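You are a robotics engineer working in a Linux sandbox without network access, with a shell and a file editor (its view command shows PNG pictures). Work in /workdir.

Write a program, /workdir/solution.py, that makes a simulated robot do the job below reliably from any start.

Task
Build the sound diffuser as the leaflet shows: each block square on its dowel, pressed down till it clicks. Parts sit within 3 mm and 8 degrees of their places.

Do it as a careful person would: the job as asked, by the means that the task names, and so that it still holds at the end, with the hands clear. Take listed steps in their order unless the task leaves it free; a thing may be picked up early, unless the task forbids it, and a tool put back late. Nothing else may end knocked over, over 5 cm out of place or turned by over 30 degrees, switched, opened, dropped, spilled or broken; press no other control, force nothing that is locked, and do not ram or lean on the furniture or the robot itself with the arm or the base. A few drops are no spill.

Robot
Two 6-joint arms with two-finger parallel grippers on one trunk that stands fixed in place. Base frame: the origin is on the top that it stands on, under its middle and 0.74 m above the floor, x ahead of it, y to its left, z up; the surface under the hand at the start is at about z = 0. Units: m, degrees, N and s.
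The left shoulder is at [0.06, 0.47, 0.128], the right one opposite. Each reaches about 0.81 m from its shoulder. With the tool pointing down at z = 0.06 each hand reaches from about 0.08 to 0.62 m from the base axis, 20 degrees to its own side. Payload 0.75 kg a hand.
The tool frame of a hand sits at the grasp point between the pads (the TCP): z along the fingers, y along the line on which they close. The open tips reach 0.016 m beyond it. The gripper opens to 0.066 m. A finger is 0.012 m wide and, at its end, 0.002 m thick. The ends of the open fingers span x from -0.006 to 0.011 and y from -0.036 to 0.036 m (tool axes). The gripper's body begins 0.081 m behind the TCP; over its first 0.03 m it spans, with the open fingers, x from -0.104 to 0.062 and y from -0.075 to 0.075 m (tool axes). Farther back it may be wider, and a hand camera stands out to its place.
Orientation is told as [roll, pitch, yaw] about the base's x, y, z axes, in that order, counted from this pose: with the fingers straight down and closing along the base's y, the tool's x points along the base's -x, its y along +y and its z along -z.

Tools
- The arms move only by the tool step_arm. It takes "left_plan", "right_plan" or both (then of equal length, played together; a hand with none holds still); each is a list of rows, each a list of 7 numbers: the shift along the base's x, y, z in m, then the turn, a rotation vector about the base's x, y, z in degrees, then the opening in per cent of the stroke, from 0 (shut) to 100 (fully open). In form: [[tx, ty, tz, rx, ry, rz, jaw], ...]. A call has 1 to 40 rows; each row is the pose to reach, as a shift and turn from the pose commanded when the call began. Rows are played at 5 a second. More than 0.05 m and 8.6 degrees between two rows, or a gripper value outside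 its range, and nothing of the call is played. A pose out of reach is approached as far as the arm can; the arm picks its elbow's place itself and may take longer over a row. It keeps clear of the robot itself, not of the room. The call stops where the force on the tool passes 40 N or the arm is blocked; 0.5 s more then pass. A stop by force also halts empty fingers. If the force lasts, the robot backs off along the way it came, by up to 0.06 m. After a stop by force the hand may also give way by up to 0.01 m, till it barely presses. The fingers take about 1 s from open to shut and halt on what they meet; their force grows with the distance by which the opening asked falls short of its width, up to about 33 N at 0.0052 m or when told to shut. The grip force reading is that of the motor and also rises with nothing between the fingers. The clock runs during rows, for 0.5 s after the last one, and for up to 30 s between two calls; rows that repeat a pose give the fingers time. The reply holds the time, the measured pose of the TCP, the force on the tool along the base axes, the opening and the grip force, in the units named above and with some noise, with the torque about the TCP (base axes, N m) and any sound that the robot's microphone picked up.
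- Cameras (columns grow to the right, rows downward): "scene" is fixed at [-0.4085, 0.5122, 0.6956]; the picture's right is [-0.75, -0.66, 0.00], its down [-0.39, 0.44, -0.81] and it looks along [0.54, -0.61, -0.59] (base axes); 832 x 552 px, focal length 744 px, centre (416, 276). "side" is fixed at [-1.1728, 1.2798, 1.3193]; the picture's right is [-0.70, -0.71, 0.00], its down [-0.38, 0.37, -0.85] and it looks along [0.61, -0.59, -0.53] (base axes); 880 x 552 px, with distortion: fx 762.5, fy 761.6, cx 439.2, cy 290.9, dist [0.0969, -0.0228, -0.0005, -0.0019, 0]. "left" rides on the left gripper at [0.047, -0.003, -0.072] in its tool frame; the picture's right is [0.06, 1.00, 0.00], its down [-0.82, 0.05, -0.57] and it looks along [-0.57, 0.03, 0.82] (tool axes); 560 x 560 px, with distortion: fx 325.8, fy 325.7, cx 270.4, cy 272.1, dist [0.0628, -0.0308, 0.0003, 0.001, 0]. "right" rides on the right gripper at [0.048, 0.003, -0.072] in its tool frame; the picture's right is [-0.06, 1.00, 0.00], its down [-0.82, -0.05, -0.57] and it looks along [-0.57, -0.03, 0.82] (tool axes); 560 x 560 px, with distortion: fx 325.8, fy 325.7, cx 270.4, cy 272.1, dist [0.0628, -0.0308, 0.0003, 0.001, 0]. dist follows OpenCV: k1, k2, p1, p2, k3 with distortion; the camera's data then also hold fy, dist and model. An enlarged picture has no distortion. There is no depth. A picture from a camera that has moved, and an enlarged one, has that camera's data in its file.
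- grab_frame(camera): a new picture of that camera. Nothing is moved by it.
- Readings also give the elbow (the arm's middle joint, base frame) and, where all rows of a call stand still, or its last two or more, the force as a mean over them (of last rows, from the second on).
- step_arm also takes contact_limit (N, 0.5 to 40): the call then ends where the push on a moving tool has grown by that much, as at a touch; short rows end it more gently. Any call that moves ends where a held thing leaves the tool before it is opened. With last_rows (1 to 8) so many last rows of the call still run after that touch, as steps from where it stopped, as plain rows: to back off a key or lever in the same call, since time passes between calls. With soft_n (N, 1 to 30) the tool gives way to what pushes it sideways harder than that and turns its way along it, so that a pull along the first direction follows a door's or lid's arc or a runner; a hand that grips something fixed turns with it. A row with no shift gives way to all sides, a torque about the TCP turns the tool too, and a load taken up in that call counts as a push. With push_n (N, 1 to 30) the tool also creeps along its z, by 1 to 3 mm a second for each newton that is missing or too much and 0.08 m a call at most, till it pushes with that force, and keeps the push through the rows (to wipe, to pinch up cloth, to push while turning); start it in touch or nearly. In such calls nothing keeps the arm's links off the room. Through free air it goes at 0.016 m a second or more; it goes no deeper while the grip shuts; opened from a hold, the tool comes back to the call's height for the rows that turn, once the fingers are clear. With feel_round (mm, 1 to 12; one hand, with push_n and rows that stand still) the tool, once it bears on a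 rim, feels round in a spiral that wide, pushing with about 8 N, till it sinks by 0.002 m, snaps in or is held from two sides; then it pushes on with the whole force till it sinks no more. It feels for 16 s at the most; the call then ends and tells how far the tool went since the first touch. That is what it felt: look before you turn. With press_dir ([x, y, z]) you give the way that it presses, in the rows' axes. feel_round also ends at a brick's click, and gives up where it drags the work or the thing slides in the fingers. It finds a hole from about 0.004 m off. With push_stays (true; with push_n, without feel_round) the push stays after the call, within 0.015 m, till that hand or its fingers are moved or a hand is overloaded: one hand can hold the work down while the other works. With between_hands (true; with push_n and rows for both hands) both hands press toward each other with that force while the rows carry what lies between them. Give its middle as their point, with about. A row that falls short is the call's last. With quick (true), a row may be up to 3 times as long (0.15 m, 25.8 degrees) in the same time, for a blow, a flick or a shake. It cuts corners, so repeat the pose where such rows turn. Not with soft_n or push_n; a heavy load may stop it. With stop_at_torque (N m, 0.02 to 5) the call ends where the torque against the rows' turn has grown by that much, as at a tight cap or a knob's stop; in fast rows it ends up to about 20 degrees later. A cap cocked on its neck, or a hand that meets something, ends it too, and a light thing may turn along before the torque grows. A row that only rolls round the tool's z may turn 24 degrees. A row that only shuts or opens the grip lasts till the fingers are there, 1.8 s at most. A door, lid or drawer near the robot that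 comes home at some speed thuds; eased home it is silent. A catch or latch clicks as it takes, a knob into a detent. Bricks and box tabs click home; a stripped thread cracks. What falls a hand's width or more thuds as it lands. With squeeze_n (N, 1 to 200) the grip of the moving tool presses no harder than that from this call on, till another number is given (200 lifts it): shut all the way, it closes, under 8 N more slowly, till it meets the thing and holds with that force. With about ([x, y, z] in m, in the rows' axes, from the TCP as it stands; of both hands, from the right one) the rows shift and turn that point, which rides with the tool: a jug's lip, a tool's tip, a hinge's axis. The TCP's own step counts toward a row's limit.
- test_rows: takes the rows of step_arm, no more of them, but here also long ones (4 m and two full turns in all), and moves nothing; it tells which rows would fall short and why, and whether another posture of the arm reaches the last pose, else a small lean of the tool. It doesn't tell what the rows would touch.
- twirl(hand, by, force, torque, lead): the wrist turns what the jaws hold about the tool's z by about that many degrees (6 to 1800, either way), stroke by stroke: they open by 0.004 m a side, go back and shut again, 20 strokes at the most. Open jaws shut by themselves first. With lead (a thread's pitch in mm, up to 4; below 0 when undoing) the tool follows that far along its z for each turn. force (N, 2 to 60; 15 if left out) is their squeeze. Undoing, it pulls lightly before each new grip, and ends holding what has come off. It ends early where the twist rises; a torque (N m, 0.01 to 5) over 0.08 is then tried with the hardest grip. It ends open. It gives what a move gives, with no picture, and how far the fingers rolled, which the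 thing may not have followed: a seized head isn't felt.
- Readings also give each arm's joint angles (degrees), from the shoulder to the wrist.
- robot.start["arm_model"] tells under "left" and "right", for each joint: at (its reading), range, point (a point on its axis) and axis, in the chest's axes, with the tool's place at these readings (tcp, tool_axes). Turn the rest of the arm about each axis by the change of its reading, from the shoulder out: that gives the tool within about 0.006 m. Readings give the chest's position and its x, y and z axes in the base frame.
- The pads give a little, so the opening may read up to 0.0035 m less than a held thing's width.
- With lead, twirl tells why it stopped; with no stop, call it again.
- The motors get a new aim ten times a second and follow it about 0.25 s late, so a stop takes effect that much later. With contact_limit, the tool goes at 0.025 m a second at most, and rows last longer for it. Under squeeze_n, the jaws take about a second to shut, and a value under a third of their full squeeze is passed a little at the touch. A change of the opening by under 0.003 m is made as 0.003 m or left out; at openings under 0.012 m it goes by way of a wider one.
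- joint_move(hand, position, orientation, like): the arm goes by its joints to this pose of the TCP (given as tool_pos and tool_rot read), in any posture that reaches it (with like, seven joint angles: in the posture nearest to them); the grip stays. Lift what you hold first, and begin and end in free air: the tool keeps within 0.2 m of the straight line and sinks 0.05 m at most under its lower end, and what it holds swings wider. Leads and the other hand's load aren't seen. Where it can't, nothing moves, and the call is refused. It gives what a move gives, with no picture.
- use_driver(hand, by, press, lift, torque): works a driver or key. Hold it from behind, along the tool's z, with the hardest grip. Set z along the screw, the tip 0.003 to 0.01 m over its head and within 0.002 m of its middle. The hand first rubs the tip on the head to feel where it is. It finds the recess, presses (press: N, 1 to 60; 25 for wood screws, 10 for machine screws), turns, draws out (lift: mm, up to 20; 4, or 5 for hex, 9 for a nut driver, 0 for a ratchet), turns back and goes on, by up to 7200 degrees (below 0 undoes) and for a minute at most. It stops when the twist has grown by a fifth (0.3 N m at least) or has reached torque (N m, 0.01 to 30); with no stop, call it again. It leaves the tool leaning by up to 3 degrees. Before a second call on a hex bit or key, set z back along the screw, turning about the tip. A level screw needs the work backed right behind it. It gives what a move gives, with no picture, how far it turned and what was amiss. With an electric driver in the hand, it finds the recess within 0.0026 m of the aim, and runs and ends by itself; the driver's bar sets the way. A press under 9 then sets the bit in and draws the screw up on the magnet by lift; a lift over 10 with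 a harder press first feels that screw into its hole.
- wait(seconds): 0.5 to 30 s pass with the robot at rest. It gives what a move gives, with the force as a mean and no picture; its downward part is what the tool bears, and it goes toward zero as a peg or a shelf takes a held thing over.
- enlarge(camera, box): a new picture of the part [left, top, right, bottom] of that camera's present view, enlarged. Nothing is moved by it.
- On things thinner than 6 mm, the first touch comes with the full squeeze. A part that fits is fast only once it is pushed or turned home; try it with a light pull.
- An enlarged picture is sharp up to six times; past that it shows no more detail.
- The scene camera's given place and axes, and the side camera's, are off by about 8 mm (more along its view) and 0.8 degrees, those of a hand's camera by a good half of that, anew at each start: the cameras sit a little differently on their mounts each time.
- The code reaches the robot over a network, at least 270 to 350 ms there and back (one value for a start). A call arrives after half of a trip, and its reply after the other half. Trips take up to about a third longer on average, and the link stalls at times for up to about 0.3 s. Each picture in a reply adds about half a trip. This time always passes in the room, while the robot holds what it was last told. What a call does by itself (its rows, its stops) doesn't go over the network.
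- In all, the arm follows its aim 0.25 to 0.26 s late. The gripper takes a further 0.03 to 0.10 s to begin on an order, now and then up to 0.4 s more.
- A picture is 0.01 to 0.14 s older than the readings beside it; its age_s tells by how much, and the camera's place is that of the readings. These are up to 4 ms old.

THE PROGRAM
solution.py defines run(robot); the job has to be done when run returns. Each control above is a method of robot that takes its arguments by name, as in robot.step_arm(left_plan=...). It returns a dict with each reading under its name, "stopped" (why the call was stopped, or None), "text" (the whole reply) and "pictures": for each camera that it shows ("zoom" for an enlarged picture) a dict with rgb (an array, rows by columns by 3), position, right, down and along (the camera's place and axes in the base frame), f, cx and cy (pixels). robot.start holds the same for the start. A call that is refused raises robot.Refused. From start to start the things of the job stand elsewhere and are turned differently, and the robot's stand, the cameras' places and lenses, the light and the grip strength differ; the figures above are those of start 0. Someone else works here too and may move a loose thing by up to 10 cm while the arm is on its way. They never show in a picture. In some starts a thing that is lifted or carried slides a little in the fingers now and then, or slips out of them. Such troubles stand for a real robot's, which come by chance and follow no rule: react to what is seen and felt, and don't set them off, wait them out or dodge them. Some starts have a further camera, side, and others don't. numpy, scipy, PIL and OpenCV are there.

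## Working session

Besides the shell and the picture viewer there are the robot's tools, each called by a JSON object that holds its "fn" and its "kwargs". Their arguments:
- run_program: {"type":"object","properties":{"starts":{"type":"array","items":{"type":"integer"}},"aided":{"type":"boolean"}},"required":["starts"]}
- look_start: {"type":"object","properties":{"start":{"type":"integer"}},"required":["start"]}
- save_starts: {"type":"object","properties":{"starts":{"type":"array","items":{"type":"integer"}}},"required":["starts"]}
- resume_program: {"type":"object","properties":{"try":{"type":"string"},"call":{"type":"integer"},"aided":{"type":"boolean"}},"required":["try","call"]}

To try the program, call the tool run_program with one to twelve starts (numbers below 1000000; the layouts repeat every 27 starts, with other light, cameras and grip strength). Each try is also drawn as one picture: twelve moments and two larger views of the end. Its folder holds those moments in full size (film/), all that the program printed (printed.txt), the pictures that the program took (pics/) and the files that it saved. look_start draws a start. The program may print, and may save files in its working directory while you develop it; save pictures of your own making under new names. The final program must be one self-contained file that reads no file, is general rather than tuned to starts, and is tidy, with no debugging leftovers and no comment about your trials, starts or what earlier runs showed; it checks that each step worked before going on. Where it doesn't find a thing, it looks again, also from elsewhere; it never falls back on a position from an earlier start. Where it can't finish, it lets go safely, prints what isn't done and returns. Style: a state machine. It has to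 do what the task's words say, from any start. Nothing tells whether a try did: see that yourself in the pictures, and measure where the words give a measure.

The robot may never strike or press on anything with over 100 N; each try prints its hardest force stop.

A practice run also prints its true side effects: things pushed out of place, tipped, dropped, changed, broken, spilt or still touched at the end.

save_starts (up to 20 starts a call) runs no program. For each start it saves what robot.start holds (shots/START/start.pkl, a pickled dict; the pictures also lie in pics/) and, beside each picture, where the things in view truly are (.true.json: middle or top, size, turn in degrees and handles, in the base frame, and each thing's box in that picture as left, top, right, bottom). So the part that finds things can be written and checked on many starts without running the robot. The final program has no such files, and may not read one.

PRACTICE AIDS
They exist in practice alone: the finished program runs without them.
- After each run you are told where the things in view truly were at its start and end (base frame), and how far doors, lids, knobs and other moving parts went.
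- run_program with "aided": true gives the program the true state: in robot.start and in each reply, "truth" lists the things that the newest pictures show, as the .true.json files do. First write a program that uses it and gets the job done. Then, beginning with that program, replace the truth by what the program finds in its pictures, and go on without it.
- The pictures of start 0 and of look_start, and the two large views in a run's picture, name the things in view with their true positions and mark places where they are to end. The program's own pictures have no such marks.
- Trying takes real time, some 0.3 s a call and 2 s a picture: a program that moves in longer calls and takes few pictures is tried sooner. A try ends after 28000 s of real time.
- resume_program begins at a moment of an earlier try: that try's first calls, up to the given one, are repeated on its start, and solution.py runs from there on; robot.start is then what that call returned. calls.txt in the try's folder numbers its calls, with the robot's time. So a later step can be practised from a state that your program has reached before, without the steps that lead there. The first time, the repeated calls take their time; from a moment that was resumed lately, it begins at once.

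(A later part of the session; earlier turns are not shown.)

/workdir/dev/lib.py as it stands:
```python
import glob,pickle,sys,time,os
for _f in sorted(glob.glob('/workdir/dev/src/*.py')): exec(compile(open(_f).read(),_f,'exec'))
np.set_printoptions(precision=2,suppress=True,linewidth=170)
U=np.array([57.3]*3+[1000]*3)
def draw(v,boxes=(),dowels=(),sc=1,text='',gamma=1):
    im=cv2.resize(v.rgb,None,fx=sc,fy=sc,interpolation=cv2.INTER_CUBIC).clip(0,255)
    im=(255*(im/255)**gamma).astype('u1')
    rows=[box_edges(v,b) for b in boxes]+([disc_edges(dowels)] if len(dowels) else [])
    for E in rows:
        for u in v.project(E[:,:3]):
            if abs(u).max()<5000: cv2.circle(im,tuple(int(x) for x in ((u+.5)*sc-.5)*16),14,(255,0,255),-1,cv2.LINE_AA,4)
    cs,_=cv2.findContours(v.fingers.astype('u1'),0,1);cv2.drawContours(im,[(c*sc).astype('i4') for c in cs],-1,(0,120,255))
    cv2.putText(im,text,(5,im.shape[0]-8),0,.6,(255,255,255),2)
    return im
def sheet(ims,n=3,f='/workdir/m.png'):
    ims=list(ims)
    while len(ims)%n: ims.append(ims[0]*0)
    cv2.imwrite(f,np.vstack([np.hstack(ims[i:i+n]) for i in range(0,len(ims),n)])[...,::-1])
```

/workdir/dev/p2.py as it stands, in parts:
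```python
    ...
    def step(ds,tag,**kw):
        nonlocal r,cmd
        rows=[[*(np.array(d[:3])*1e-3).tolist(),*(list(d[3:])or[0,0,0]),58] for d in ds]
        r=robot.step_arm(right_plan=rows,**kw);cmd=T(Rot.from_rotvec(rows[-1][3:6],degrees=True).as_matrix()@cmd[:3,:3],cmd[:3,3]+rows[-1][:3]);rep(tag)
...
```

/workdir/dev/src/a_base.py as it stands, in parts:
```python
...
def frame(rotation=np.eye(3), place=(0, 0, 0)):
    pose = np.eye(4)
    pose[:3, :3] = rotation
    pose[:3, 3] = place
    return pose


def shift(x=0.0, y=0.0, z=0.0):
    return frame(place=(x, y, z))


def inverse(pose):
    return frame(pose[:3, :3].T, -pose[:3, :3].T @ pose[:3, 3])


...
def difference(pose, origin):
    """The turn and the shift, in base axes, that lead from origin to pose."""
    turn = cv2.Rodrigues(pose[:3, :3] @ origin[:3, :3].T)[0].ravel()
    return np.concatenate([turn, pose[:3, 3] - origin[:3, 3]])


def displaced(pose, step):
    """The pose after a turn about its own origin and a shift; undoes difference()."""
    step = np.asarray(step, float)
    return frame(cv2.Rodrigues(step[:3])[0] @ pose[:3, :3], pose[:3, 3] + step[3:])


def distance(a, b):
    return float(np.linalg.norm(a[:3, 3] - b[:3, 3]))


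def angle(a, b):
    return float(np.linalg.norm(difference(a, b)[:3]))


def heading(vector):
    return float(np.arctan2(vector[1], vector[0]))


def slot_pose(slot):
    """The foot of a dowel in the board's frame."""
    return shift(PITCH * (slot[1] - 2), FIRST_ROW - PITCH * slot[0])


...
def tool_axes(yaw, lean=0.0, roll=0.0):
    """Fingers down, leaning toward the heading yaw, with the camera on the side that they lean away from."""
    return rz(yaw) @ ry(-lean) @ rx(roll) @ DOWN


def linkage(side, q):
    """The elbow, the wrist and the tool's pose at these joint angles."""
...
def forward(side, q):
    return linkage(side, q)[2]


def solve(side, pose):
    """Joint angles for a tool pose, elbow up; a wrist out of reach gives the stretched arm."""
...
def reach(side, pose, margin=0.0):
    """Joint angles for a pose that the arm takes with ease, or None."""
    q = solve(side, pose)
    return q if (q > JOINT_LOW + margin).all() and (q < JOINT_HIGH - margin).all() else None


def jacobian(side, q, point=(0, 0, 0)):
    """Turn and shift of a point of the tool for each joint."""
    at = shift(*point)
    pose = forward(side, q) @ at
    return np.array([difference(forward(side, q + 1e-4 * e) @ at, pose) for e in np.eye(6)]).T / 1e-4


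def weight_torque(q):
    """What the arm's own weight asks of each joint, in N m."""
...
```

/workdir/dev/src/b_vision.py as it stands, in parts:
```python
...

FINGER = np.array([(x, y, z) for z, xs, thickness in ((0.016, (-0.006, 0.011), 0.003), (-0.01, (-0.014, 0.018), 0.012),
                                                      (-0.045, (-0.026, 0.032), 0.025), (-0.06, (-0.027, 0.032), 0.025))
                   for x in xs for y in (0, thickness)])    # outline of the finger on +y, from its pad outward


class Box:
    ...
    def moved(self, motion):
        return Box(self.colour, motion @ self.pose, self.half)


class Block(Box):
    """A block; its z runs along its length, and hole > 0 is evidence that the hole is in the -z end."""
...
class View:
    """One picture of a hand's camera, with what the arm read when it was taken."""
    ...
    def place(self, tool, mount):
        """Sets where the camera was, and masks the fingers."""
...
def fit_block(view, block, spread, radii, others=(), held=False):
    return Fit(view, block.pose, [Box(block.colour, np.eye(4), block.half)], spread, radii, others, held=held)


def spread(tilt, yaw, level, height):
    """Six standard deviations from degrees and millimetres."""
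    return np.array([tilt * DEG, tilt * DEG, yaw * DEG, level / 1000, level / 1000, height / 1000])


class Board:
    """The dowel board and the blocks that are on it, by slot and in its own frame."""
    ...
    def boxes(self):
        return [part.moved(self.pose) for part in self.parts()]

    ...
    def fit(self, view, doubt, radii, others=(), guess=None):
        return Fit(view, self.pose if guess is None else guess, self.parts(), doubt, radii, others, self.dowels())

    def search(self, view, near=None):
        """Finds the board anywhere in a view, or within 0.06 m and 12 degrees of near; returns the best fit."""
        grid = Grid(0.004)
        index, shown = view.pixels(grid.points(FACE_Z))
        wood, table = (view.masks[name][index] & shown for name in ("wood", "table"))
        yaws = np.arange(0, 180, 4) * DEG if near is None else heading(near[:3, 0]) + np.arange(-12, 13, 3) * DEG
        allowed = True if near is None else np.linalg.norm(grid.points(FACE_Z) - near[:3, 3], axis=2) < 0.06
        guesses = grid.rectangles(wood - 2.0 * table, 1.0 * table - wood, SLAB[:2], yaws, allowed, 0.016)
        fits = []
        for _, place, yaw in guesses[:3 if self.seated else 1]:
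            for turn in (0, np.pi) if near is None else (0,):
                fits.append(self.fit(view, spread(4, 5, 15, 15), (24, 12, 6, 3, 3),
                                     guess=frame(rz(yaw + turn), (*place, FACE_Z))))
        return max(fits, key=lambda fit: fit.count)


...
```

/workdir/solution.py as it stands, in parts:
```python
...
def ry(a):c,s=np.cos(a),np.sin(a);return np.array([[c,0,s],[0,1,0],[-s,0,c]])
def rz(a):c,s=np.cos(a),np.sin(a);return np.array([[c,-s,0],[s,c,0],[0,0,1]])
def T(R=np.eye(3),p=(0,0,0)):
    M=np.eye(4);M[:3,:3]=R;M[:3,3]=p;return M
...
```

View /workdir/start0/pics/000_scene.png

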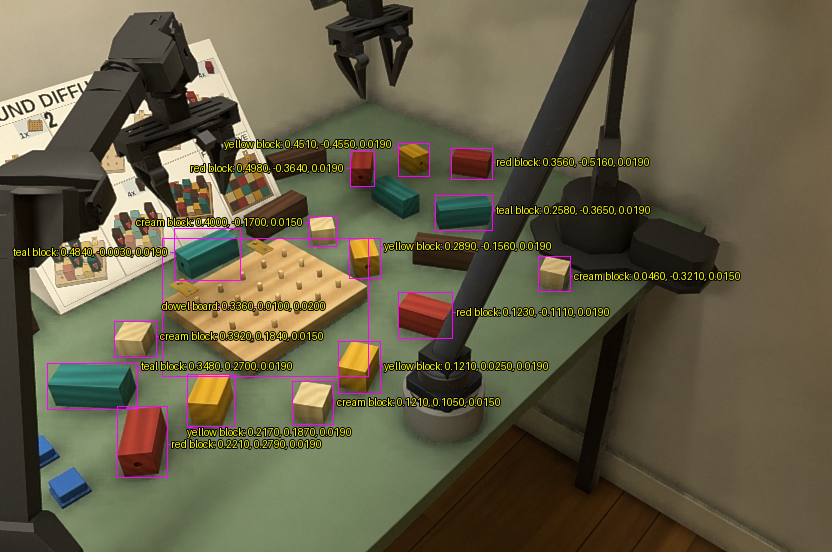

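```bash
cd /workdir; cat dev/kin.py; cat dev/a4.py; cat runs/008_start0/printed.txt; cat runs/008_start0/calls.txt | head -50; cat dev/t2.py
```

```text
import numpy as np, cv2, pickle
from scipy.spatial.transform import Rotation as Rot
R0=np.diag([-1.,1,-1])
SH={'left':np.array([.06,.47,.128]),'right':np.array([.06,-.47,.128])}
MIR={'left':np.array([-1,1,1,-1,1,-1.]),'right':np.ones(6)}
UP,OFF,FORE,TOOL=np.hypot(.3,.05955),np.arctan2(.05955,.3),.3,.1997
RT=np.array([[0,0,1.],[0,1,0],[-1,0,0]])
LO=np.radians([-175,-104,2,-175,-105,-175]);HI=np.radians([175,70,178,175,126,175])
def rx(a):c,s=np.cos(a),np.sin(a);return np.array([[1,0,0],[0,c,-s],[0,s,c]])
def ry(a):c,s=np.cos(a),np.sin(a);return np.array([[c,0,s],[0,1,0],[-s,0,c]])
def rz(a):c,s=np.cos(a),np.sin(a);return np.array([[c,-s,0],[s,c,0],[0,0,1]])
def T(R=np.eye(3),p=(0,0,0)):
    M=np.eye(4);M[:3,:3]=R;M[:3,3]=p;return M
def inv(M): return T(M[:3,:3].T,-M[:3,:3].T@M[:3,3])
def fk(h,q):
    B=rz(q[0]);e=SH[h]+B@ry(q[1]+OFF)@[0,0,UP]
    F=B@ry(q[1]+q[2]-np.pi/2);w=e+F[:,0]*FORE
    W=F@rx(q[3])@ry(q[4])@rx(q[5])
    return T(W@RT,w+W[:,0]*TOOL)
def ik(h,M,flip=False):
    W=M[:3,:3]@RT.T;w=M[:3,3]-W[:,0]*TOOL-SH[h]
    r=np.hypot(w[0],w[1]);d=np.linalg.norm(w)
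    if d>UP+FORE-1e-4: return None
    q0=np.arctan2(w[1],w[0])
    a=np.arccos((UP**2+d*d-FORE**2)/(2*UP*d));b=np.arccos((UP**2+FORE**2-d*d)/(2*UP*FORE))
    u=np.arctan2(r,w[2])-a
    q1=u-OFF;q2=u+np.pi-b-q1
    A=(rz(q0)@ry(q1+q2-np.pi/2)).T@W
    s=-1 if flip else 1
    q4=s*np.arccos(np.clip(A[0,0],-1,1))
    return np.array([q0,q1,q2,np.arctan2(s*A[1,0],-s*A[2,0]),q4,np.arctan2(s*A[0,1],s*A[0,2])])
def pose(r,h):
    return T(Rot.from_euler('xyz',r[h+'_tool_rot'],degrees=True).as_matrix()@R0,r[h+'_tool_pos'])
def joints(r,h):
    a=r[h+'_joint angles'];return np.radians(a[:2]+a[3:])*MIR[h]
def go(robot,r,h,M,jaw=100,hold=2,**kw):
    M0=pose(r,h)
    d=M[:3,3]-M0[:3,3]; w=Rot.from_matrix(M[:3,:3]@M0[:3,:3].T).as_rotvec(degrees=True)
    n=int(max(1,np.ceil(np.linalg.norm(d)/0.04),np.ceil(np.linalg.norm(w)/8)))
    rows=[[*map(float,d*k/n),*map(float,w*k/n),jaw] for k in range(1,n+1)]
    rows+= [rows[-1]]*hold
    return robot.step_arm(**{h+'_plan':rows},**kw)
def down(yaw,lean=0,roll=0):
    return rz(np.radians(yaw))@ry(np.radians(-lean))@rx(np.radians(roll))@R0
def jmove(robot,h,M):
    q=np.degrees(ik(h,M))*MIR[h]
    return robot.joint_move(hand=h,position=M[:3,3].tolist(),orientation=Rot.from_matrix(M[:3,:3]@R0.T).as_euler('xyz',degrees=True).tolist(),like=[q[0],q[1],0,*q[2:]])
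def strip(r): return {k:v for k,v in r.items() if k!='text'}
from vis0 import *
from scipy.optimize import least_squares
np.set_printoptions(precision=2,suppress=True,linewidth=170)
def lg(M): return np.r_[Rot.from_matrix(M[:3,:3]).as_rotvec(),M[:3,3]]
def ex(d): return T(Rot.from_rotvec(d[:3]).as_matrix(),d[3:])
U=np.array([57.3]*3+[1000]*3)
def grav(q):
    e=UP*np.sin(q[1]+OFF);el=np.pi/2-q[1]-q[2];f=np.cos(el)
    F=ry(-el);W=F@rx(q[3])@ry(q[4]);W2=W@rx(q[5]);c=W2@[.09,0,.015];g=np.array([0,0,-1.]);m=.9
    tw=np.cross(c,g*m);fx=F[:,0]
    t2=(m*(.3*f+c[0])+.9*.17*f);t1=t2+(m+.9)*e+.8*e*.6
    return 9.81*np.array([0,t1,t2,tw@fx,tw@W[:,1],tw@W[:,0]])
if __name__=='__main__':
  for st in(0,4):
    D=pickle.load(open(f'pnp{st}.pkl','rb'))
    for h in('left','right'):
        L=[d for d in D if d['h']==h and d['rms']<.35 and d['n']>90]
        for d in L:
            d['P']=pose(d['r'],h);d['q']=ik(h,d['P']);d['X']=inv(d['P'])@d['C0'];d['g']=grav(d['q'])
        raw=np.array([lg(inv(d['P'])@d['C']@inv(d['X']))*U for d in L]);print(st,h,len(L),'raw mean',raw.mean(0),'sd',raw.std(0))
        def res(x,mode):
            o=[]
            for d in L:
                q=d['q']+x[:6]+(x[12:18]*d['g'] if mode>0 else 0)+(x[18:24]*np.sign(d['g']) if mode>1 else 0)
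                o.append(lg(inv(ex(x[24:30]*(mode>2))@fk(h,q))@d['C']@inv(ex(x[6:12])@d['X']))*U)
            return np.array(o)
        for mode in range(4):
            s=least_squares(lambda x:np.r_[(res(x,mode)*[3,3,3,1,1,1]).ravel(),x*np.r_[[20]*6,[50]*3,[150]*3,[10]*6,[50]*6,[100]*6]],np.zeros(30),loss='soft_l1')
            print(' ',mode,'sd',res(s.x,mode).std(0),'off',s.x[:6]*57.3,'cam',s.x[6:12]*U)
            if mode: print('     k',s.x[12:18]*57.3,'bl',s.x[18:24]*57.3,'base',s.x[24:]*U)
(5, array([-0.6, -0.3,  0.6]))
0.0367 32.7 []
6 (5, array([-0.1, -1. , -0.5])) [ 6.7 -0.2 17.4] [ 6.8 -0.1 17.4] [ 7.   0.7 17.1] [ 7.4  2.1 16.3] [-2.1, -3.2, 10.5]
4 (4, array([0.3, 0.1, 0.4])) [ 4.   0.  16.7] [ 4.1  0.3 16.7] [ 4.7  1.7 16.5] [ 4.6  1.7 16.4] [-2.8, -6.0, 12.3]
3 (5, array([ 0.4,  0. , -0.4])) [ 3.5  0.6 16.7] [ 3.7  0.9 16.6] [ 3.7  1.  16.6] [ 3.6  1.3 16.5] [-2.0, -3.2, 13.2]
2 (4, array([ 0.1,  0. , -0.4])) [ 1.8 -0.5 16.7] [ 1.9 -0.1 16.6] [ 2.9  1.5 16.6] [ 3.   2.  16.4] [-1.9, -3.3, 11.4]
1 (3, array([-0.2, -0.2,  0.3])) [ 0.8  0.1 16.6] [ 0.9  0.3 16.5] [ 1.   0.4 16.4] [ 1.4  1.6 16.4] [-1.6, -2.7, 12.7]
0 (5, array([-0.9, -1.5, -0.7])) [-0.   0.  16.5] [ 0.1  0.2 16.5] [ 0.2  0.5 16.4] [ 0.3  0.5 16.5] [-1.9, -3.9, 11.2]
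4 [ 0.   1.6 15.3] [-2.6, -6.1, 21.1] None []
8 [ 0.1  1.6 14.5] [-1.8, -4.3, 21.7] None []
12 [ 0.2  1.8 13.4] [-2.4, -4.9, 23.2] None []
16 [ 0.3  1.7 13.2] [-1.9, -2.7, 24.8] None []
20 [ 0.4  1.8 13. ] [-2.7, -6.2, 26.9] None []
25 [ 0.3  1.6 12.6] [-3.1, -4.7, 28.4] None []
1 2.2 s joint_move
2 3.8 s joint_move
3 4.1 s grab_frame
4 6.3 s step_arm
5 7.7 s step_arm
6 9.1 s step_arm
7 10.6 s step_arm
8 12.0 s step_arm
9 13.4 s step_arm
10 14.8 s step_arm
11 15.1 s grab_frame
12 17.4 s step_arm
13 19.2 s step_arm
14 19.6 s grab_frame
15 22.8 s step_arm
16 24.2 s step_arm
17 26.0 s step_arm
18 27.4 s step_arm
19 28.8 s step_arm
20 30.3 s step_arm
21 31.7 s step_arm
22 33.1 s step_arm
23 34.5 s step_arm
24 34.8 s grab_frame
25 36.6 s step_arm
26 38.6 s step_arm
27 41.0 s step_arm
28 43.9 s step_arm
29 45.3 s step_arm
30 47.1 s step_arm
31 48.5 s step_arm
32 50.0 s step_arm
33 51.4 s step_arm
34 52.8 s step_arm
35 53.1 s grab_frame
36 55.1 s step_arm
37 57.1 s step_arm
38 59.5 s step_arm
39 62.5 s step_arm
40 64.0 s step_arm
41 65.8 s step_arm
42 67.2 s step_arm
43 68.6 s step_arm
44 70.0 s step_arm
45 71.5 s step_arm
46 72.9 s step_arm
47 74.3 s step_arm
48 74.6 s grab_frame
49 76.4 s step_arm
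50 78.4 s step_arm
from lib import *
s=pickle.load(open('../shots/3/start.pkl','rb'));p=s['pictures']['scene']
def proj(p,P):
    Q=(np.array(P)-p['position'])@np.array([p['right'],p['down'],p['along']]).T;return Q[:2]/Q[2]*p['f']+[p['cx'],p['cy']]
ims=[]
for st in(1,4):
    p=pickle.load(open(f'../shots/{st}/start.pkl','rb'))['pictures']['scene'];im=p['rgb'].copy()
    for x in np.arange(-.2,.21,.1):
        for z in np.arange(0,.71,.1):
            u=proj(p,[x,0,z]).astype(int);cv2.circle(im,tuple(map(int,u)),2,(255,255,0) if abs(x)>.01 else (255,0,0),-1)
    for y in(-.47,.47):
        for r,z in((.1,0.0),(.07,.08)):
            for a in np.arange(0,6.28,.3): cv2.circle(im,tuple(map(int,proj(p,[.06+r*np.cos(a),y+r*np.sin(a),z]))),1,(0,255,255),-1)
    for x,y in[(x,-.65) for x in np.arange(0,.71,.1)]+[(.7,y) for y in np.arange(-.6,.7,.1)]+[(-.05,y) for y in np.arange(-.6,.7,.1)]: cv2.circle(im,tuple(map(int,proj(p,[x,y,0]))),2,(255,0,255),-1)
    ims.append(im)
sheet(ims,2)
```

```bash
cd /workdir; df -h . | tail -1; du -sh runs; ls runs/008_start0 runs/008_start0/pics; cat runs/008_start0/pics/*011*right.json | head -c 900; echo; python3 -c "
import pickle
l=pickle.load(open('runs/008_start0/log.pkl','rb'))
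print(l[1][2]); print({k:v for k,v in l[1][3].items() if k!='rgb'})
s=pickle.load(open('shots/3/start.pkl','rb'));print(s.keys());print(s['text'][:1500] if 'text' in s else '')
"
```

```text
/dev/vda        252G  1.7G   80G   3% /
205M	runs
runs/008_start0:
calls.txt
film
film.png
log.pkl
pics
printed.txt
solution.py

runs/008_start0/pics:
000_left.json
000_left.png
000_right.json
000_right.png
000_scene.json
000_scene.png
000_side.json
000_side.png
003_right.json
003_right.png
013_right.json
013_right.png
017_right.json
017_right.png
030_right.json
030_right.png
044_right.json
044_right.png
060_right.json
060_right.png
074_right.json
074_right.png
087_right.json
087_right.png
103_right.json
103_right.png
117_right.json
117_right.png
122_right.json
122_right.png

{'stopped': None, 'time_s': 14.8, 'left_tool_pos': [0.2791, 0.399, 0.1959], 'left_tool_rot': [0.5, 0.9, -0.2], 'left_wrist_force': [1.0, -0.2, 1.1], 'left_torque': [0.02, 0.03, 0.0], 'left_finger_gap': 0.066, 'left_grasp_force': 0.1, 'left_joint angles': [18.1, -23.4, 0.0, 119.4, -0.2, 85.0, 17.9], 'left_elbow': [-0.0011, 0.49, 0.4271], 'right_tool_pos': [0.4007, -0.1664, 0.0346], 'right_tool_rot': [-1.4, -0.2, 53.4], 'right_wrist_force': [-0.6, -1.9, -0.5], 'right_torque': [0.05, -0.01, 0.02], 'right_finger_gap': 0.066, 'right_grasp_force': 0.3, 'right_joint angles': [42.3, 26.5, 0.0, 90.4, -1.5, 62.7, -10.5], 'right_elbow': [0.1991, -0.3441, 0.3701], "right joints allow a turn about the tool's z of": [180.0, -160.0], 'chest position': [0.0002, -0.0, 0.1279], 'chest axes': [[1.0, 0.0, 0.0], [0.0, 1.0, 0.0], [0.0, 0.0, 1.0]], 'pictures': {}}
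{'position': array([ 0.3695, -0.2016,  0.1056]), 'right': array([-0.7651,  0.6434, -0.0227]), 'down': array([0.5145, 0.6322, 0.5793]), 'along': array([ 0.3871,  0.4316, -0.8148]), 'f': 325.8, 'cx': 270.4, 'cy': 272.1, 'fy': 325.7, 'dist': array([ 0.0628, -0.0308,  0.0003,  0.001 ,  0.    ]), 'model': 'radial', 'age_s': 0.023}
dict_keys(['stopped', 'text', 'time_s', 'left_tool_pos', 'left_tool_rot', 'left_wrist_force', 'left_torque', 'left_finger_gap', 'left_grasp_force', 'left_joint angles', 'left_elbow', 'right_tool_pos', 'right_tool_rot', 'right_wrist_force', 'right_torque', 'right_finger_gap', 'right_grasp_force', 'right_joint angles', 'right_elbow', 'chest position', 'chest axes', 'pictures', 'arm_model'])
time_s: 0.0
left_tool_pos: [0.3449, 0.0695, 0.2162]
left_tool_rot: [1.1, 0.8, -0.4]
left_wrist_force: [-1.2, 0.7, -0.4]
left_torque: [-0.01, -0.04, 0.02]
left_finger_gap: 0.0659
left_grasp_force: 0.0
left_joint angles: [54.5, 30.2, 0.0, 48.6, 0.0, 102.6, 54.1]
left_elbow: [0.1767, 0.3051, 0.358]
right_tool_pos: [0.4198, -0.3164, 0.2181]
right_tool_rot: [-0.4, 1.1, 0.1]
right_wrist_force: [-0.4, 0.2, 0.4]
right_torque: [-0.01, -0.03, 0.0]
right_finger_gap: 0.0659
right_grasp_force: 0.0
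right_joint angles: [23.1, 6.9, 0.0, 83.2, 0.1, 91.0, 22.9]
right_elbow: [0.1478, -0.433, 0.419]
chest position: [0.0, 0.0001, 0.1281]
chest axes: [[1.0, 0.0, 0.0], [0.0, 1.0, 0.0], [0.0, 0.0, 1.0]]cat: 'runs/008_start0/pics/*011*right.json': No such file or directory
```

```bash
cd /workdir/dev; cat > src/c_arm.py <<'EOF'
# ---------------------------------------------------------------------------------------- the arms

SOFTNESS = np.array([0.147, 0.147, 0.127, 0.45, 0.45, 0.45]) * DEG      # a joint's give for each N m
FRICTION = np.array([0.33, 0.2, 0.42, 0.16, 0.16, 0.3]) * DEG           # how far a joint trails its aim
SHOULDER_FRICTION = 0.066 * DEG                                         # more for each N m
ROW_SHIFT, ROW_TURN = 0.04, 7 * DEG
OPEN, SHUT = 100, 0


class Trouble(Exception):
    """A step did not work; the job looks again and goes on from what it sees."""


def camera_pose(picture):
    axes = np.array([picture["right"], picture["down"], picture["along"]]).T
    return frame(Rotation.from_matrix(axes).as_matrix(), picture["position"])


def straight(side, start, end, step=ROW_SHIFT):
    """Joint angles along the straight line between two poses, a row apart."""
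    change = difference(end, start)
    count = int(np.ceil(max(angle(end, start) / ROW_TURN, distance(end, start) / step, 1)))
    return [solve(side, displaced(start, change * (k + 1) / count)) for k in range(count)]


def swing(side, start, end):
    """Joint angles along the straight line between two postures, a row apart."""
    poses = [forward(side, start + (end - start) * share) for share in np.linspace(0, 1, 9)]
    rows = max(max(angle(a, b) / ROW_TURN, distance(a, b) / ROW_SHIFT) for a, b in zip(poses, poses[1:]))
    count = int(np.ceil(max(8 * rows, 1)))
    return [start + (end - start) * (k + 1) / count for k in range(count)]


class Arm:
    """One arm. Its poses are true ones: the calibration, the sag and the joints' friction are allowed for here."""

    def __init__(self, robot, side):
        self.robot, self.side = robot, side
        self.offsets = np.zeros(6)
        self.jaw = OPEN
        self.command = None
        self.take(robot.start)
        self.given_mount = self.mount = inverse(self.pose) @ camera_pose(robot.start["pictures"][side])

    @property
    def q(self):
        return self.reading + self.offsets

    @property
    def pose(self):
        return forward(self.side, self.q)

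    def take(self, reply):
        axes = Rotation.from_euler("xyz", reply[f"{self.side}_tool_rot"], degrees=True).as_matrix() @ DOWN
        self.reading = solve(self.side, frame(axes, reply[f"{self.side}_tool_pos"]))
        self.gap = reply[f"{self.side}_finger_gap"]
        self.grip_force = reply[f"{self.side}_grasp_force"]
        self.reply = reply

    def aim(self, q):
        """The pose to command so that the arm hangs at these joint angles."""
        return forward(self.side, q - self.offsets - SOFTNESS * weight_torque(q))

    def jump(self, q):
        """Goes by the robot's own joint move, which also makes the commanded pose known again."""
        aim = self.aim(q)
        like = solve(self.side, aim) * MIRROR[self.side] / DEG
        orientation = Rotation.from_matrix(aim[:3, :3] @ DOWN).as_euler("xyz", degrees=True)
        self.take(self.robot.joint_move(hand=self.side, position=aim[:3, 3].tolist(), orientation=orientation.tolist(),
                                        like=np.insert(like, 2, 0).tolist()))
        self.command = aim
        if self.reply["stopped"]:
            self.command = self.aim(self.q)
            raise Trouble(f"the {self.side} arm was stopped")

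    def play(self, postures, **options):
        """Plays joint angles as rows; tells whether they ran to their end."""
        aims, last = [], self.command
        for q in postures:
            aim = self.aim(q)
            count = int(max(angle(aim, last) / (8.4 * DEG), distance(aim, last) / 0.049)) + 1
            aims += [displaced(last, difference(aim, last) * (k + 1) / count) for k in range(count)]
            last = aim
        for first in range(0, len(aims), 40):
            steps = [difference(aim, self.command) for aim in aims[first:first + 40]]
            rows = [[*step[3:].tolist(), *(step[:3] / DEG).tolist(), self.jaw] for step in steps]
            self.take(self.robot.step_arm(**{f"{self.side}_plan": rows}, **options))
            self.command = displaced(self.command, steps[-1])
            if self.reply["stopped"]:
                self.command = self.aim(self.q)
                return False
        return True

    def leads(self, path):
        """The path, with each joint aimed ahead by its friction."""
        last, sense, ahead = self.q, np.zeros(6), []
        for q in path:
            moves = abs(q - last) > 0.04 * DEG
            sense, last = np.where(moves, np.sign(q - last), sense), np.where(moves, q, last)
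            ahead.append(q + sense * (FRICTION + np.eye(6)[1] * SHOULDER_FRICTION * abs(weight_torque(q)[1])))
        return ahead

    def follow(self, path, trim=0.0):
        ahead = self.leads(path)
        if not self.play([*ahead[:-1], ahead[-1] + trim, ahead[-1] + trim, path[-1]]):
            raise Trouble(f"the {self.side} arm was stopped")

    def line(self, pose, step=0.02):
        self.follow(straight(self.side, self.pose, pose, step))

    def settle(self, pose, tolerance, point=np.eye(4), tries=6):
        """Corrects till a point that rides with the tool is within the tolerance; returns what is left."""
        goal, trim = solve(self.side, pose), np.zeros(6)
        for attempt in range(tries + 1):
            miss = difference(self.pose @ point, pose @ point)
            error = float(np.linalg.norm(miss * [0.04, 0.04, 0.03, 1, 1, 0.4]))
            if error < tolerance or attempt == tries:
                return error
            self.follow([goal], trim)
            trim = np.clip(trim + 0.5 * (goal - self.q), -0.5 * DEG, 0.5 * DEG)

    def grip(self, jaw, **options):
        self.jaw = jaw
        self.take(self.robot.step_arm(**{f"{self.side}_plan": [[0, 0, 0, 0, 0, 0, jaw]] * 2}, **options))

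    def holds(self):
        return abs(self.gap - WIDTH) < 0.006 and self.grip_force > 5

    def view(self, table):
        picture = self.robot.grab_frame(camera=self.side)["pictures"][self.side]
        reading = solve(self.side, camera_pose(picture) @ inverse(self.given_mount))
        view = View(picture, self.side, reading, self.gap, table)
        self.locate(view)
        return view

    def locate(self, view):
        view.place(forward(self.side, view.reading + self.offsets), self.mount)

    def looking(self, target, reach_of_eye, axes):
        """The tool pose with these axes that has the target this far from the camera and clear of the fingers."""
        return frame(axes, target - axes @ (self.mount[:3, 3] + ry(-22 * DEG)[:, 2] * reach_of_eye))


def calibrate(arms, board, sightings):
    """Fits the joints' offsets, the cameras' mounts and the board's place to (view, the board's pose in it) pairs."""
    sides = sorted({view.side for view, _ in sightings})
    doubt = np.concatenate([[1, 1, 1], *[[*np.full(6, 2 * DEG), *spread(0.5, 0.5, 4, 4)] for _ in sides]])

    def unpack(x):
        x = x * doubt
        settings = {side: (own[:6], displaced(arms[side].given_mount, own[6:]))
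                    for side, own in zip(sides, x[3:].reshape(-1, 12))}
        return frame(rz(heading(board.pose[:3, 0]) + x[2]), (*(board.pose[:2, 3] + x[:2]), FACE_Z)), settings

    def residuals(x):
        pose, settings = unpack(x)
        errors = [difference(forward(view.side, view.reading + settings[view.side][0]) @ settings[view.side][1] @ seen, pose)
                  for view, seen in sightings]
        return np.concatenate([(errors / spread(0.15, 0.1, 0.4, 0.5)).ravel(), x])

    result = least_squares(residuals, np.zeros(len(doubt)), loss="soft_l1", f_scale=2.0)
    board.pose, settings = unpack(result.x)
    for side in sides:
        arms[side].offsets, arms[side].mount = settings[side]
    for view, _ in sightings:
        arms[view.side].locate(view)
    return np.linalg.norm(result.fun[:6 * len(sightings)].reshape(-1, 6), axis=1)


EOF
python3 - <<'EOF'
import re
p='/workdir/dev/src/b_vision.py';s=open(p).read()
s=s.replace('''        for _, place, yaw in guesses[:3 if self.seated else 1]:
            for turn in (0, np.pi) if near is None else (0,):
''','''        for _, place, yaw in guesses[:3 if self.seated else 1]:
            for turn in np.arange(4 if near is None else 1) * np.pi / 2:
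''')
s=s.replace('''FINGER = np.array([(x, y, z) for z, xs, thickness in ((0.016, (-0.006, 0.011), 0.003), (-0.01, (-0.014, 0.018), 0.012),
                                                      (-0.045, (-0.026, 0.032), 0.025), (-0.06, (-0.027, 0.032), 0.025))
                   for x in xs for y in (0, thickness)])    # outline of the finger on +y, from its pad outward
''','''FINGER = np.array([(x, y, z) for z, xs, ys in ((0.016, (-0.006, 0.011), (0, 0.003)),     # on +y, from its pad outward
                                               (-0.01, (-0.014, 0.018), (0.001, 0.012)),
                                               (-0.045, (-0.026, 0.032), (0.003, 0.025)),
                                               (-0.06, (-0.027, 0.032), (0.004, 0.025))) for x in xs for y in ys])
''')
open(p,'w').write(s)
EOF
cat > build.sh <<'EOF'
#!/bin/bash
# build.sh            -> final solution; build.sh probe.py -> sources plus a dev run()
cd /workdir/dev; cat src/*.py $@ > ../solution.py; python3 -m py_compile ../solution.py && wc -l ../solution.py
EOF
chmod +x build.sh
cat > e1.py <<'EOF'
import pickle
U=np.array([57.3]*3+[1000]*3)
def run(robot):
    np.set_printoptions(precision=1,suppress=True,linewidth=170)
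    arms={s:Arm(robot,s) for s in SHOULDER};A=arms['right'];L=arms['left'];table=np.array([-.09,-.3,85]);log=[]
    L.jump(solve('left',frame(tool_axes(0),[.28,.4,.2])))
    c=np.array([.3,0,FACE_Z]);yaw0=heading(c-SHOULDER['right'])
    A.jump(solve('right',A.looking(c,.38,tool_axes(yaw0,35*DEG))))
    B=Board(None);v=A.view(table);f=B.search(v);B.pose=f.pose;S=[(v,inverse(v.pose)@f.pose)];print(f.support,f.count)
    calibrate(arms,B,S);c=B.pose[:3,3]
    cand=[]
    for d,y,l,r in itertools.product((.25,.32,.4),np.arange(-120,121,30),(10,25,40,55),(-25,0,25)):
        P=A.looking(c,d,tool_axes(yaw0+y*DEG,l*DEG,r*DEG));q=reach('right',P,8*DEG)
        if q is not None and P[2,3]>.14 and P[0,3]<.45 and np.hypot(*linkage('right',q)[1][:2])>.2 and np.hypot(*P[:2,3])>.17: cand.append(q)
    ch=[A.q];W=np.array([2,1,1,1,1,.4])
    for i in range(7): ch.append(max(cand,key=lambda q:min(np.linalg.norm((q-p)*W) for p in ch)))
    ch=ch[1:]
    while ch:
        i=int(np.argmin([abs(q-A.q).max() for q in ch]));A.jump(ch.pop(i));v=A.view(table);f=B.search(v,B.pose)
        if f.support>.6: S.append((v,inverse(v.pose)@f.pose));e=calibrate(arms,B,S)
        print(len(cand),round(f.support,2),f.count,e)
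    print(A.offsets/DEG,difference(A.mount,A.given_mount)*U,B.pose[:3,3]*1e3,heading(B.pose[:3,0])/DEG)
    def extra(r): return [l for l in r['text'].split('\n') if not l.startswith(('left','right_','chest','time','right joints'))]
    b=Block('cream',frame(rz(54*DEG),[.4,-.17,.015]))
    def grasp(b,yaw,lean): 
        R=tool_axes(yaw,lean);return frame(R,b.pose[:3,3]+Z*(b.half[2]-.009)-R@[.002,0,.008])
    G=grasp(b,54*DEG,20*DEG);A.jump(solve('right',shift(z=.03)@G@shift(z=-.06)));v=A.view(table)
    f=fit_block(v,b,spread(1,8,6,3),(16,8,4,2));print(f.support,f.count,difference(f.pose,b.pose)*U);b.pose=f.pose;log.append(('pre',v,[b.moved(np.eye(4))]))
    G=grasp(b,heading(b.pose[:3,0]),20*DEG);A.line(G@shift(z=-.04));A.line(G);print(A.settle(G,.0008));A.grip(SHUT);H=inverse(A.pose)@b.pose
    A.line(shift(z=.05)@A.pose)
    slot=(1,3);foot=shift(z=-.015)
    def target(dx,z): return B.pose@slot_pose(slot)@shift(dx*1e-3,0,.015+z*1e-3)@frame(rz(180*DEG))@inverse(H)
    def look(tag,wide=False):
        nonlocal H
        v=A.view(table);b.pose=v.tool@H
        f=fit_block(v,b,spread(3,3,3,3),(16,8,4,2) if wide else (6,3,2),held=True);b.pose=f.pose;dH=difference(inverse(v.tool)@f.pose,H)*U;H=inverse(v.tool)@f.pose
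        g=B.fit(v,spread(1,1,2,2),(6,3,2),[b]);dB=difference(g.pose,B.pose)*U;B.pose=g.pose
        print(tag,round(f.support,2),f.count,dH,round(g.support,2),g.count,dB,'rel',rel());log.append((tag,v,[b.moved(np.eye(4)),*B.boxes()]))
    def rel(): return difference(inverse(B.pose@slot_pose(slot))@A.pose@H@foot,frame(rz(np.pi)))*U
    A.line(target(0,40));look('a',True);A.line(target(0,22));look('b')
    for dx in(3,2.5,2,1.5,1,0):
        A.line(target(dx,20));A.line(target(dx,15),.004);e=A.settle(target(dx,15),.0005,H@foot);look(f'h{dx}');o=[]
        for z in(10,5):
            A.line(target(dx,z),.002);o.append(rel()[3:])
            if extra(A.reply): print(extra(A.reply))
        print(dx,round(e*1e3,1),*o,A.reply['right_wrist_force'])
        if o[-1][2]<9: break
    look('in')
    for F in(0,4,8,12,16,20,25,30):
        q=solve('right',target(0,0));J=jacobian('right',q,(H@foot)[:3,3])[3:];q1=A.leads([q])[0]+SOFTNESS*(J.T@[0,0,-F])
        A.play([q1]*3);print(F,rel()[3:],A.reply['right_wrist_force'],A.reply['stopped'],extra(A.reply))
        if extra(A.reply): break
    look('pressed');A.line(A.pose);A.grip(75);A.line(A.pose@shift(z=-.05));v=A.view(table)
    b.pose=B.pose@slot_pose(slot)@shift(z=.015);f=fit_block(v,b,spread(3,3,3,6),(12,6,3,2));g=B.fit(v,spread(1,1,2,2),(6,3,2),[b])
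    print(f.support,difference(inverse(g.pose@slot_pose(slot))@f.pose@foot,np.eye(4))*U);b.pose=f.pose;log.append(('out',v,[b]))
    pickle.dump([(t,v.rgb.astype('u1'),v.pose,v.tool,v.gap,[(x.colour,x.pose,x.half) for x in bs]) for t,v,bs in log],open('log.pkl','wb'))
EOF
./build.sh e1.py; grep -o '"name": "cream[^}]*' ../shots/0/pics/000_scene.true.json | head -3; head -c 900 ../shots/0/pics/000_scene.true.json
```

```text
689 ../solution.py
"name": "cream block", "centre": [0.392, 0.184, 0.015], "size": [0.038, 0.038, 0.03], "yaw": 127.0, "tilt": 0, "foot_top_z": [0.0, 0.03], "box": [114, 321, 156, 357]
"name": "cream block", "centre": [0.4, -0.17, 0.015], "size": [0.038, 0.038, 0.03], "yaw": -36.0, "tilt": 0, "foot_top_z": [0.0, 0.03], "box": [309, 216, 336, 246]
"name": "cream block", "centre": [0.121, 0.105, 0.015], "size": [0.038, 0.038, 0.03], "yaw": -60.0, "tilt": 0, "foot_top_z": [0.0, 0.03], "box": [292, 381, 333, 424]
{"time_s": 0.0, "things": [{"name": "dowel board", "centre": [0.336, 0.01, 0.02], "size": [0.22, 0.218, 0.039], "yaw": -90.0, "tilt": 0, "foot_top_z": [0.0, 0.039], "box": [162, 238, 368, 376]}, {"name": "cream block", "centre": [0.392, 0.184, 0.015], "size": [0.038, 0.038, 0.03], "yaw": 127.0, "tilt": 0, "foot_top_z": [0.0, 0.03], "box": [114, 321, 156, 357]}, {"name": "cream block", "centre": [0.4, -0.17, 0.015], "size": [0.038, 0.038, 0.03], "yaw": -36.0, "tilt": 0, "foot_top_z": [0.0, 0.03], "box": [309, 216, 336, 246]}, {"name": "cream block", "centre": [0.121, 0.105, 0.015], "size": [0.038, 0.038, 0.03], "yaw": -60.0, "tilt": 0, "foot_top_z": [0.0, 0.03], "box": [292, 381, 333, 424]}, {"name": "cream block", "centre": [0.046, -0.321, 0.015], "size": [0.038, 0.038, 0.03], "yaw": -71.0, "tilt": 0, "foot_top_z": [0.0, 0.03], "box": [538, 256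, 570, 291]}, {"name": "yellow block", "cent
```

{"fn": "run_program", "kwargs": {"starts": [0]}}

```text
start 0: the program crashed; ended at 5 s after 2 calls; force stops 0; side effects: none; picture: runs/009_start0/film.png
truly, at the start (base frame, m): dowel board middle [0.336, 0.01, 0.02], turned -90.0 degrees; cream block middle [0.392, 0.184, 0.015], turned 127.0 degrees; cream block middle [0.4, -0.17, 0.015], turned -36.0 degrees; cream block middle [0.121, 0.105, 0.015], turned -60.0 degrees; cream block middle [0.046, -0.321, 0.015], turned -71.0 degrees; yellow block middle [0.451, -0.455, 0.019], turned -12.0 degrees; yellow block middle [0.121, 0.025, 0.019], turned 114.0 degrees; yellow block middle [0.289, -0.156, 0.019], turned -35.0 degrees; yellow block middle [0.217, 0.187, 0.019], turned 126.0 degrees; red block middle [0.123, -0.111, 0.019], turned -164.0 degrees; red block middle [0.498, -0.364, 0.019], turned -50.0 degrees; red block middle [0.356, -0.516, 0.019], turned -156.0 degrees; red block middle [0.221, 0.279, 0.019], turned -41.0 degrees; teal block middle [0.484, -0.003, 0.019], turned -93.0 degrees; teal block middle [0.348, 0.27, 0.019], turned -142.0 degrees; teal block middle [0.258, -0.365, 0.019], turned 51.0 degrees
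truly, at the end (base frame, m): dowel board middle [0.336, 0.01, 0.02], turned -90.0 degrees; cream block middle [0.392, 0.184, 0.015], turned 127.0 degrees; cream block middle [0.4, -0.17, 0.015], turned -36.0 degrees; cream block middle [0.121, 0.105, 0.015], turned -60.0 degrees; cream block middle [0.046, -0.321, 0.015], turned -71.0 degrees; yellow block middle [0.451, -0.455, 0.019], turned -12.0 degrees; yellow block middle [0.121, 0.025, 0.019], turned 114.0 degrees; yellow block middle [0.289, -0.156, 0.019], turned -35.0 degrees; yellow block middle [0.217, 0.187, 0.019], turned 126.0 degrees; red block middle [0.123, -0.111, 0.019], turned -164.0 degrees; red block middle [0.498, -0.364, 0.019], turned -50.0 degrees; red block middle [0.356, -0.516, 0.019], turned -156.0 degrees; red block middle [0.221, 0.279, 0.019], turned -41.0 degrees; teal block middle [0.484, -0.003, 0.019], turned -93.0 degrees; teal block middle [0.348, 0.27, 0.019], turned -142.0 degrees; teal block middle [0.258, -0.365, 0.019], turned 51.0 degrees
Traceback (most recent call last):
  File "solution.py", line 641, in run
    A.jump(solve('right',A.looking(c,.38,tool_axes(yaw0,35*DEG))))
    ~~~~~~^^^^^^^^^^^^^^^^^^^^^^^^^^^^^^^^^^^^^^^^^^^^^^^^^^^^^^^^
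  File "solution.py", line 538, in jump
    raise Trouble(f"the {self.side} arm was stopped")
<run_path>.Trouble: the right arm was stopped
```

```bash
cd /workdir; cat runs/009_start0/calls.txt; cat runs/009_start0/printed.txt | tail -3; cd dev; python3 -c "
from lib import *
s=pickle.load(open('../shots/0/start.pkl','rb'))
class R: start=s
A=Arm(R,'right');c=np.array([.3,0,FACE_Z]);P=A.looking(c,.38,tool_axes(heading(c-SHOULDER['right']),35*DEG));print(P,solve('right',P)/DEG,linkage('right',solve('right',P))[:2])
"
```

```text
1 2.2 s joint_move
2 4.6 s joint_move
  File "solution.py", line 538, in jump
    raise Trouble(f"the {self.side} arm was stopped")
<run_path>.Trouble: the right arm was stopped
[[-0.37 -0.89  0.26  0.19]
 [-0.73  0.45  0.51 -0.21]
 [-0.57  0.   -0.82  0.2 ]
 [ 0.    0.    0.    1.  ]] [ 61.85 -34.96 133.25   0.87  46.71  -1.49] (array([ 0.  , -0.58,  0.41]), array([ 0.14, -0.32,  0.36]))
```

View /workdir/runs/009_start0/film.png

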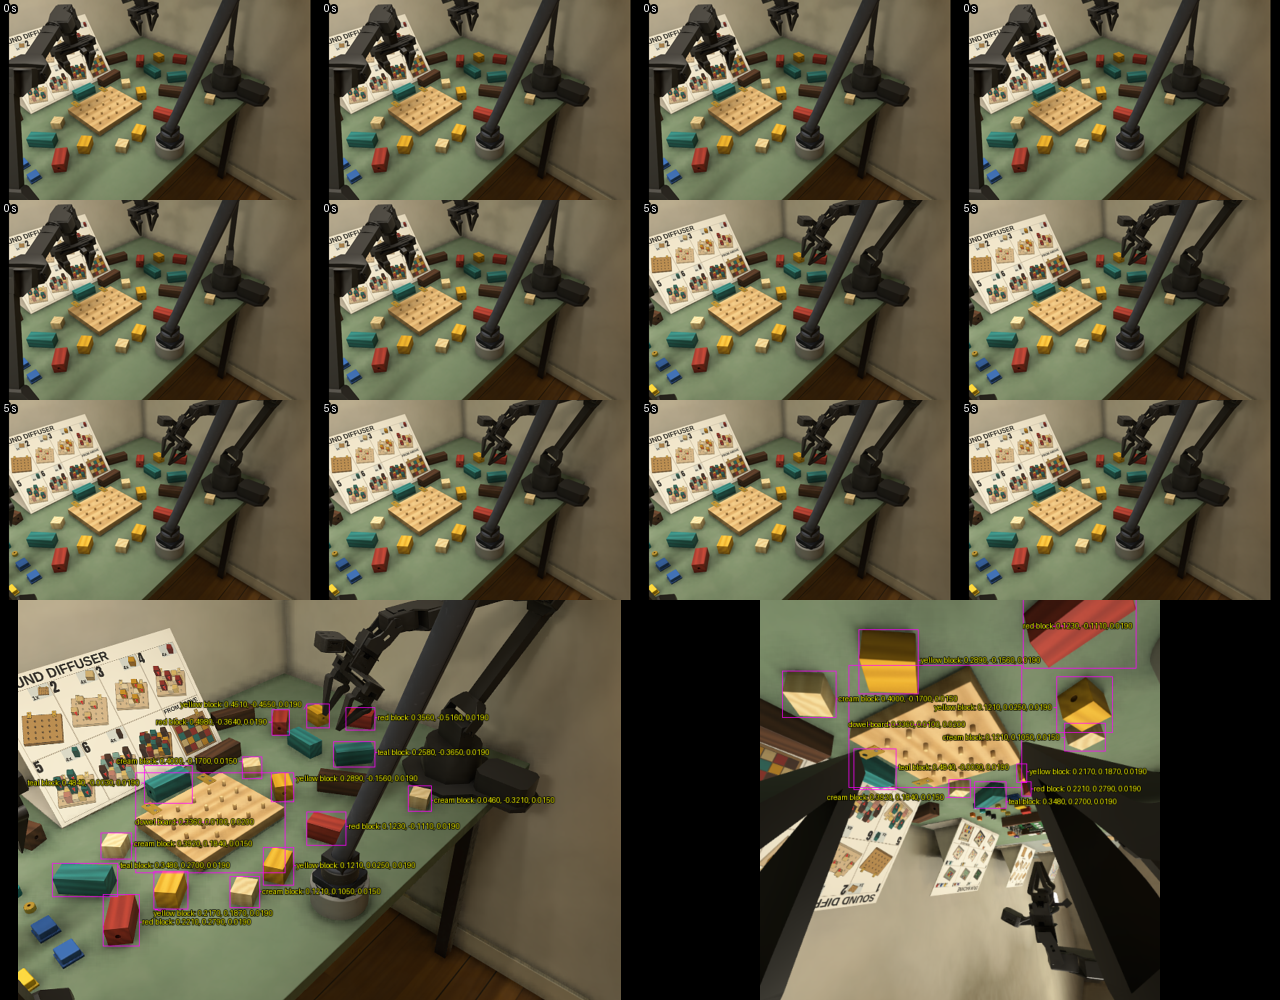

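```bash
cd /workdir/dev; cat > e2.py <<'EOF'
def run(robot):
    np.set_printoptions(precision=1,suppress=True,linewidth=170)
    A=Arm(robot,'right')
    for q1 in(-10,-15,-20,-25,-28,-31,-34,-37):
        q=np.array([75,q1,110,0,70,0])*DEG
        try: A.jump(q)
        except Trouble: print(q1,A.q/DEG,A.reply['stopped'],A.reply['right_wrist_force'],-.47+.3*np.sin(A.q[1])*np.sin(A.q[0]));break
    A.jump(np.array([30,0,90,0,80,0])*DEG)
    print(robot.test_rows(right_plan=[[-.3,.25,0,0,0,0,100],[-.4,.35,0,0,0,0,100],[.6,0,0,0,0,0,100]]))
EOF
./build.sh e2.py
```

```text
642 ../solution.py
```

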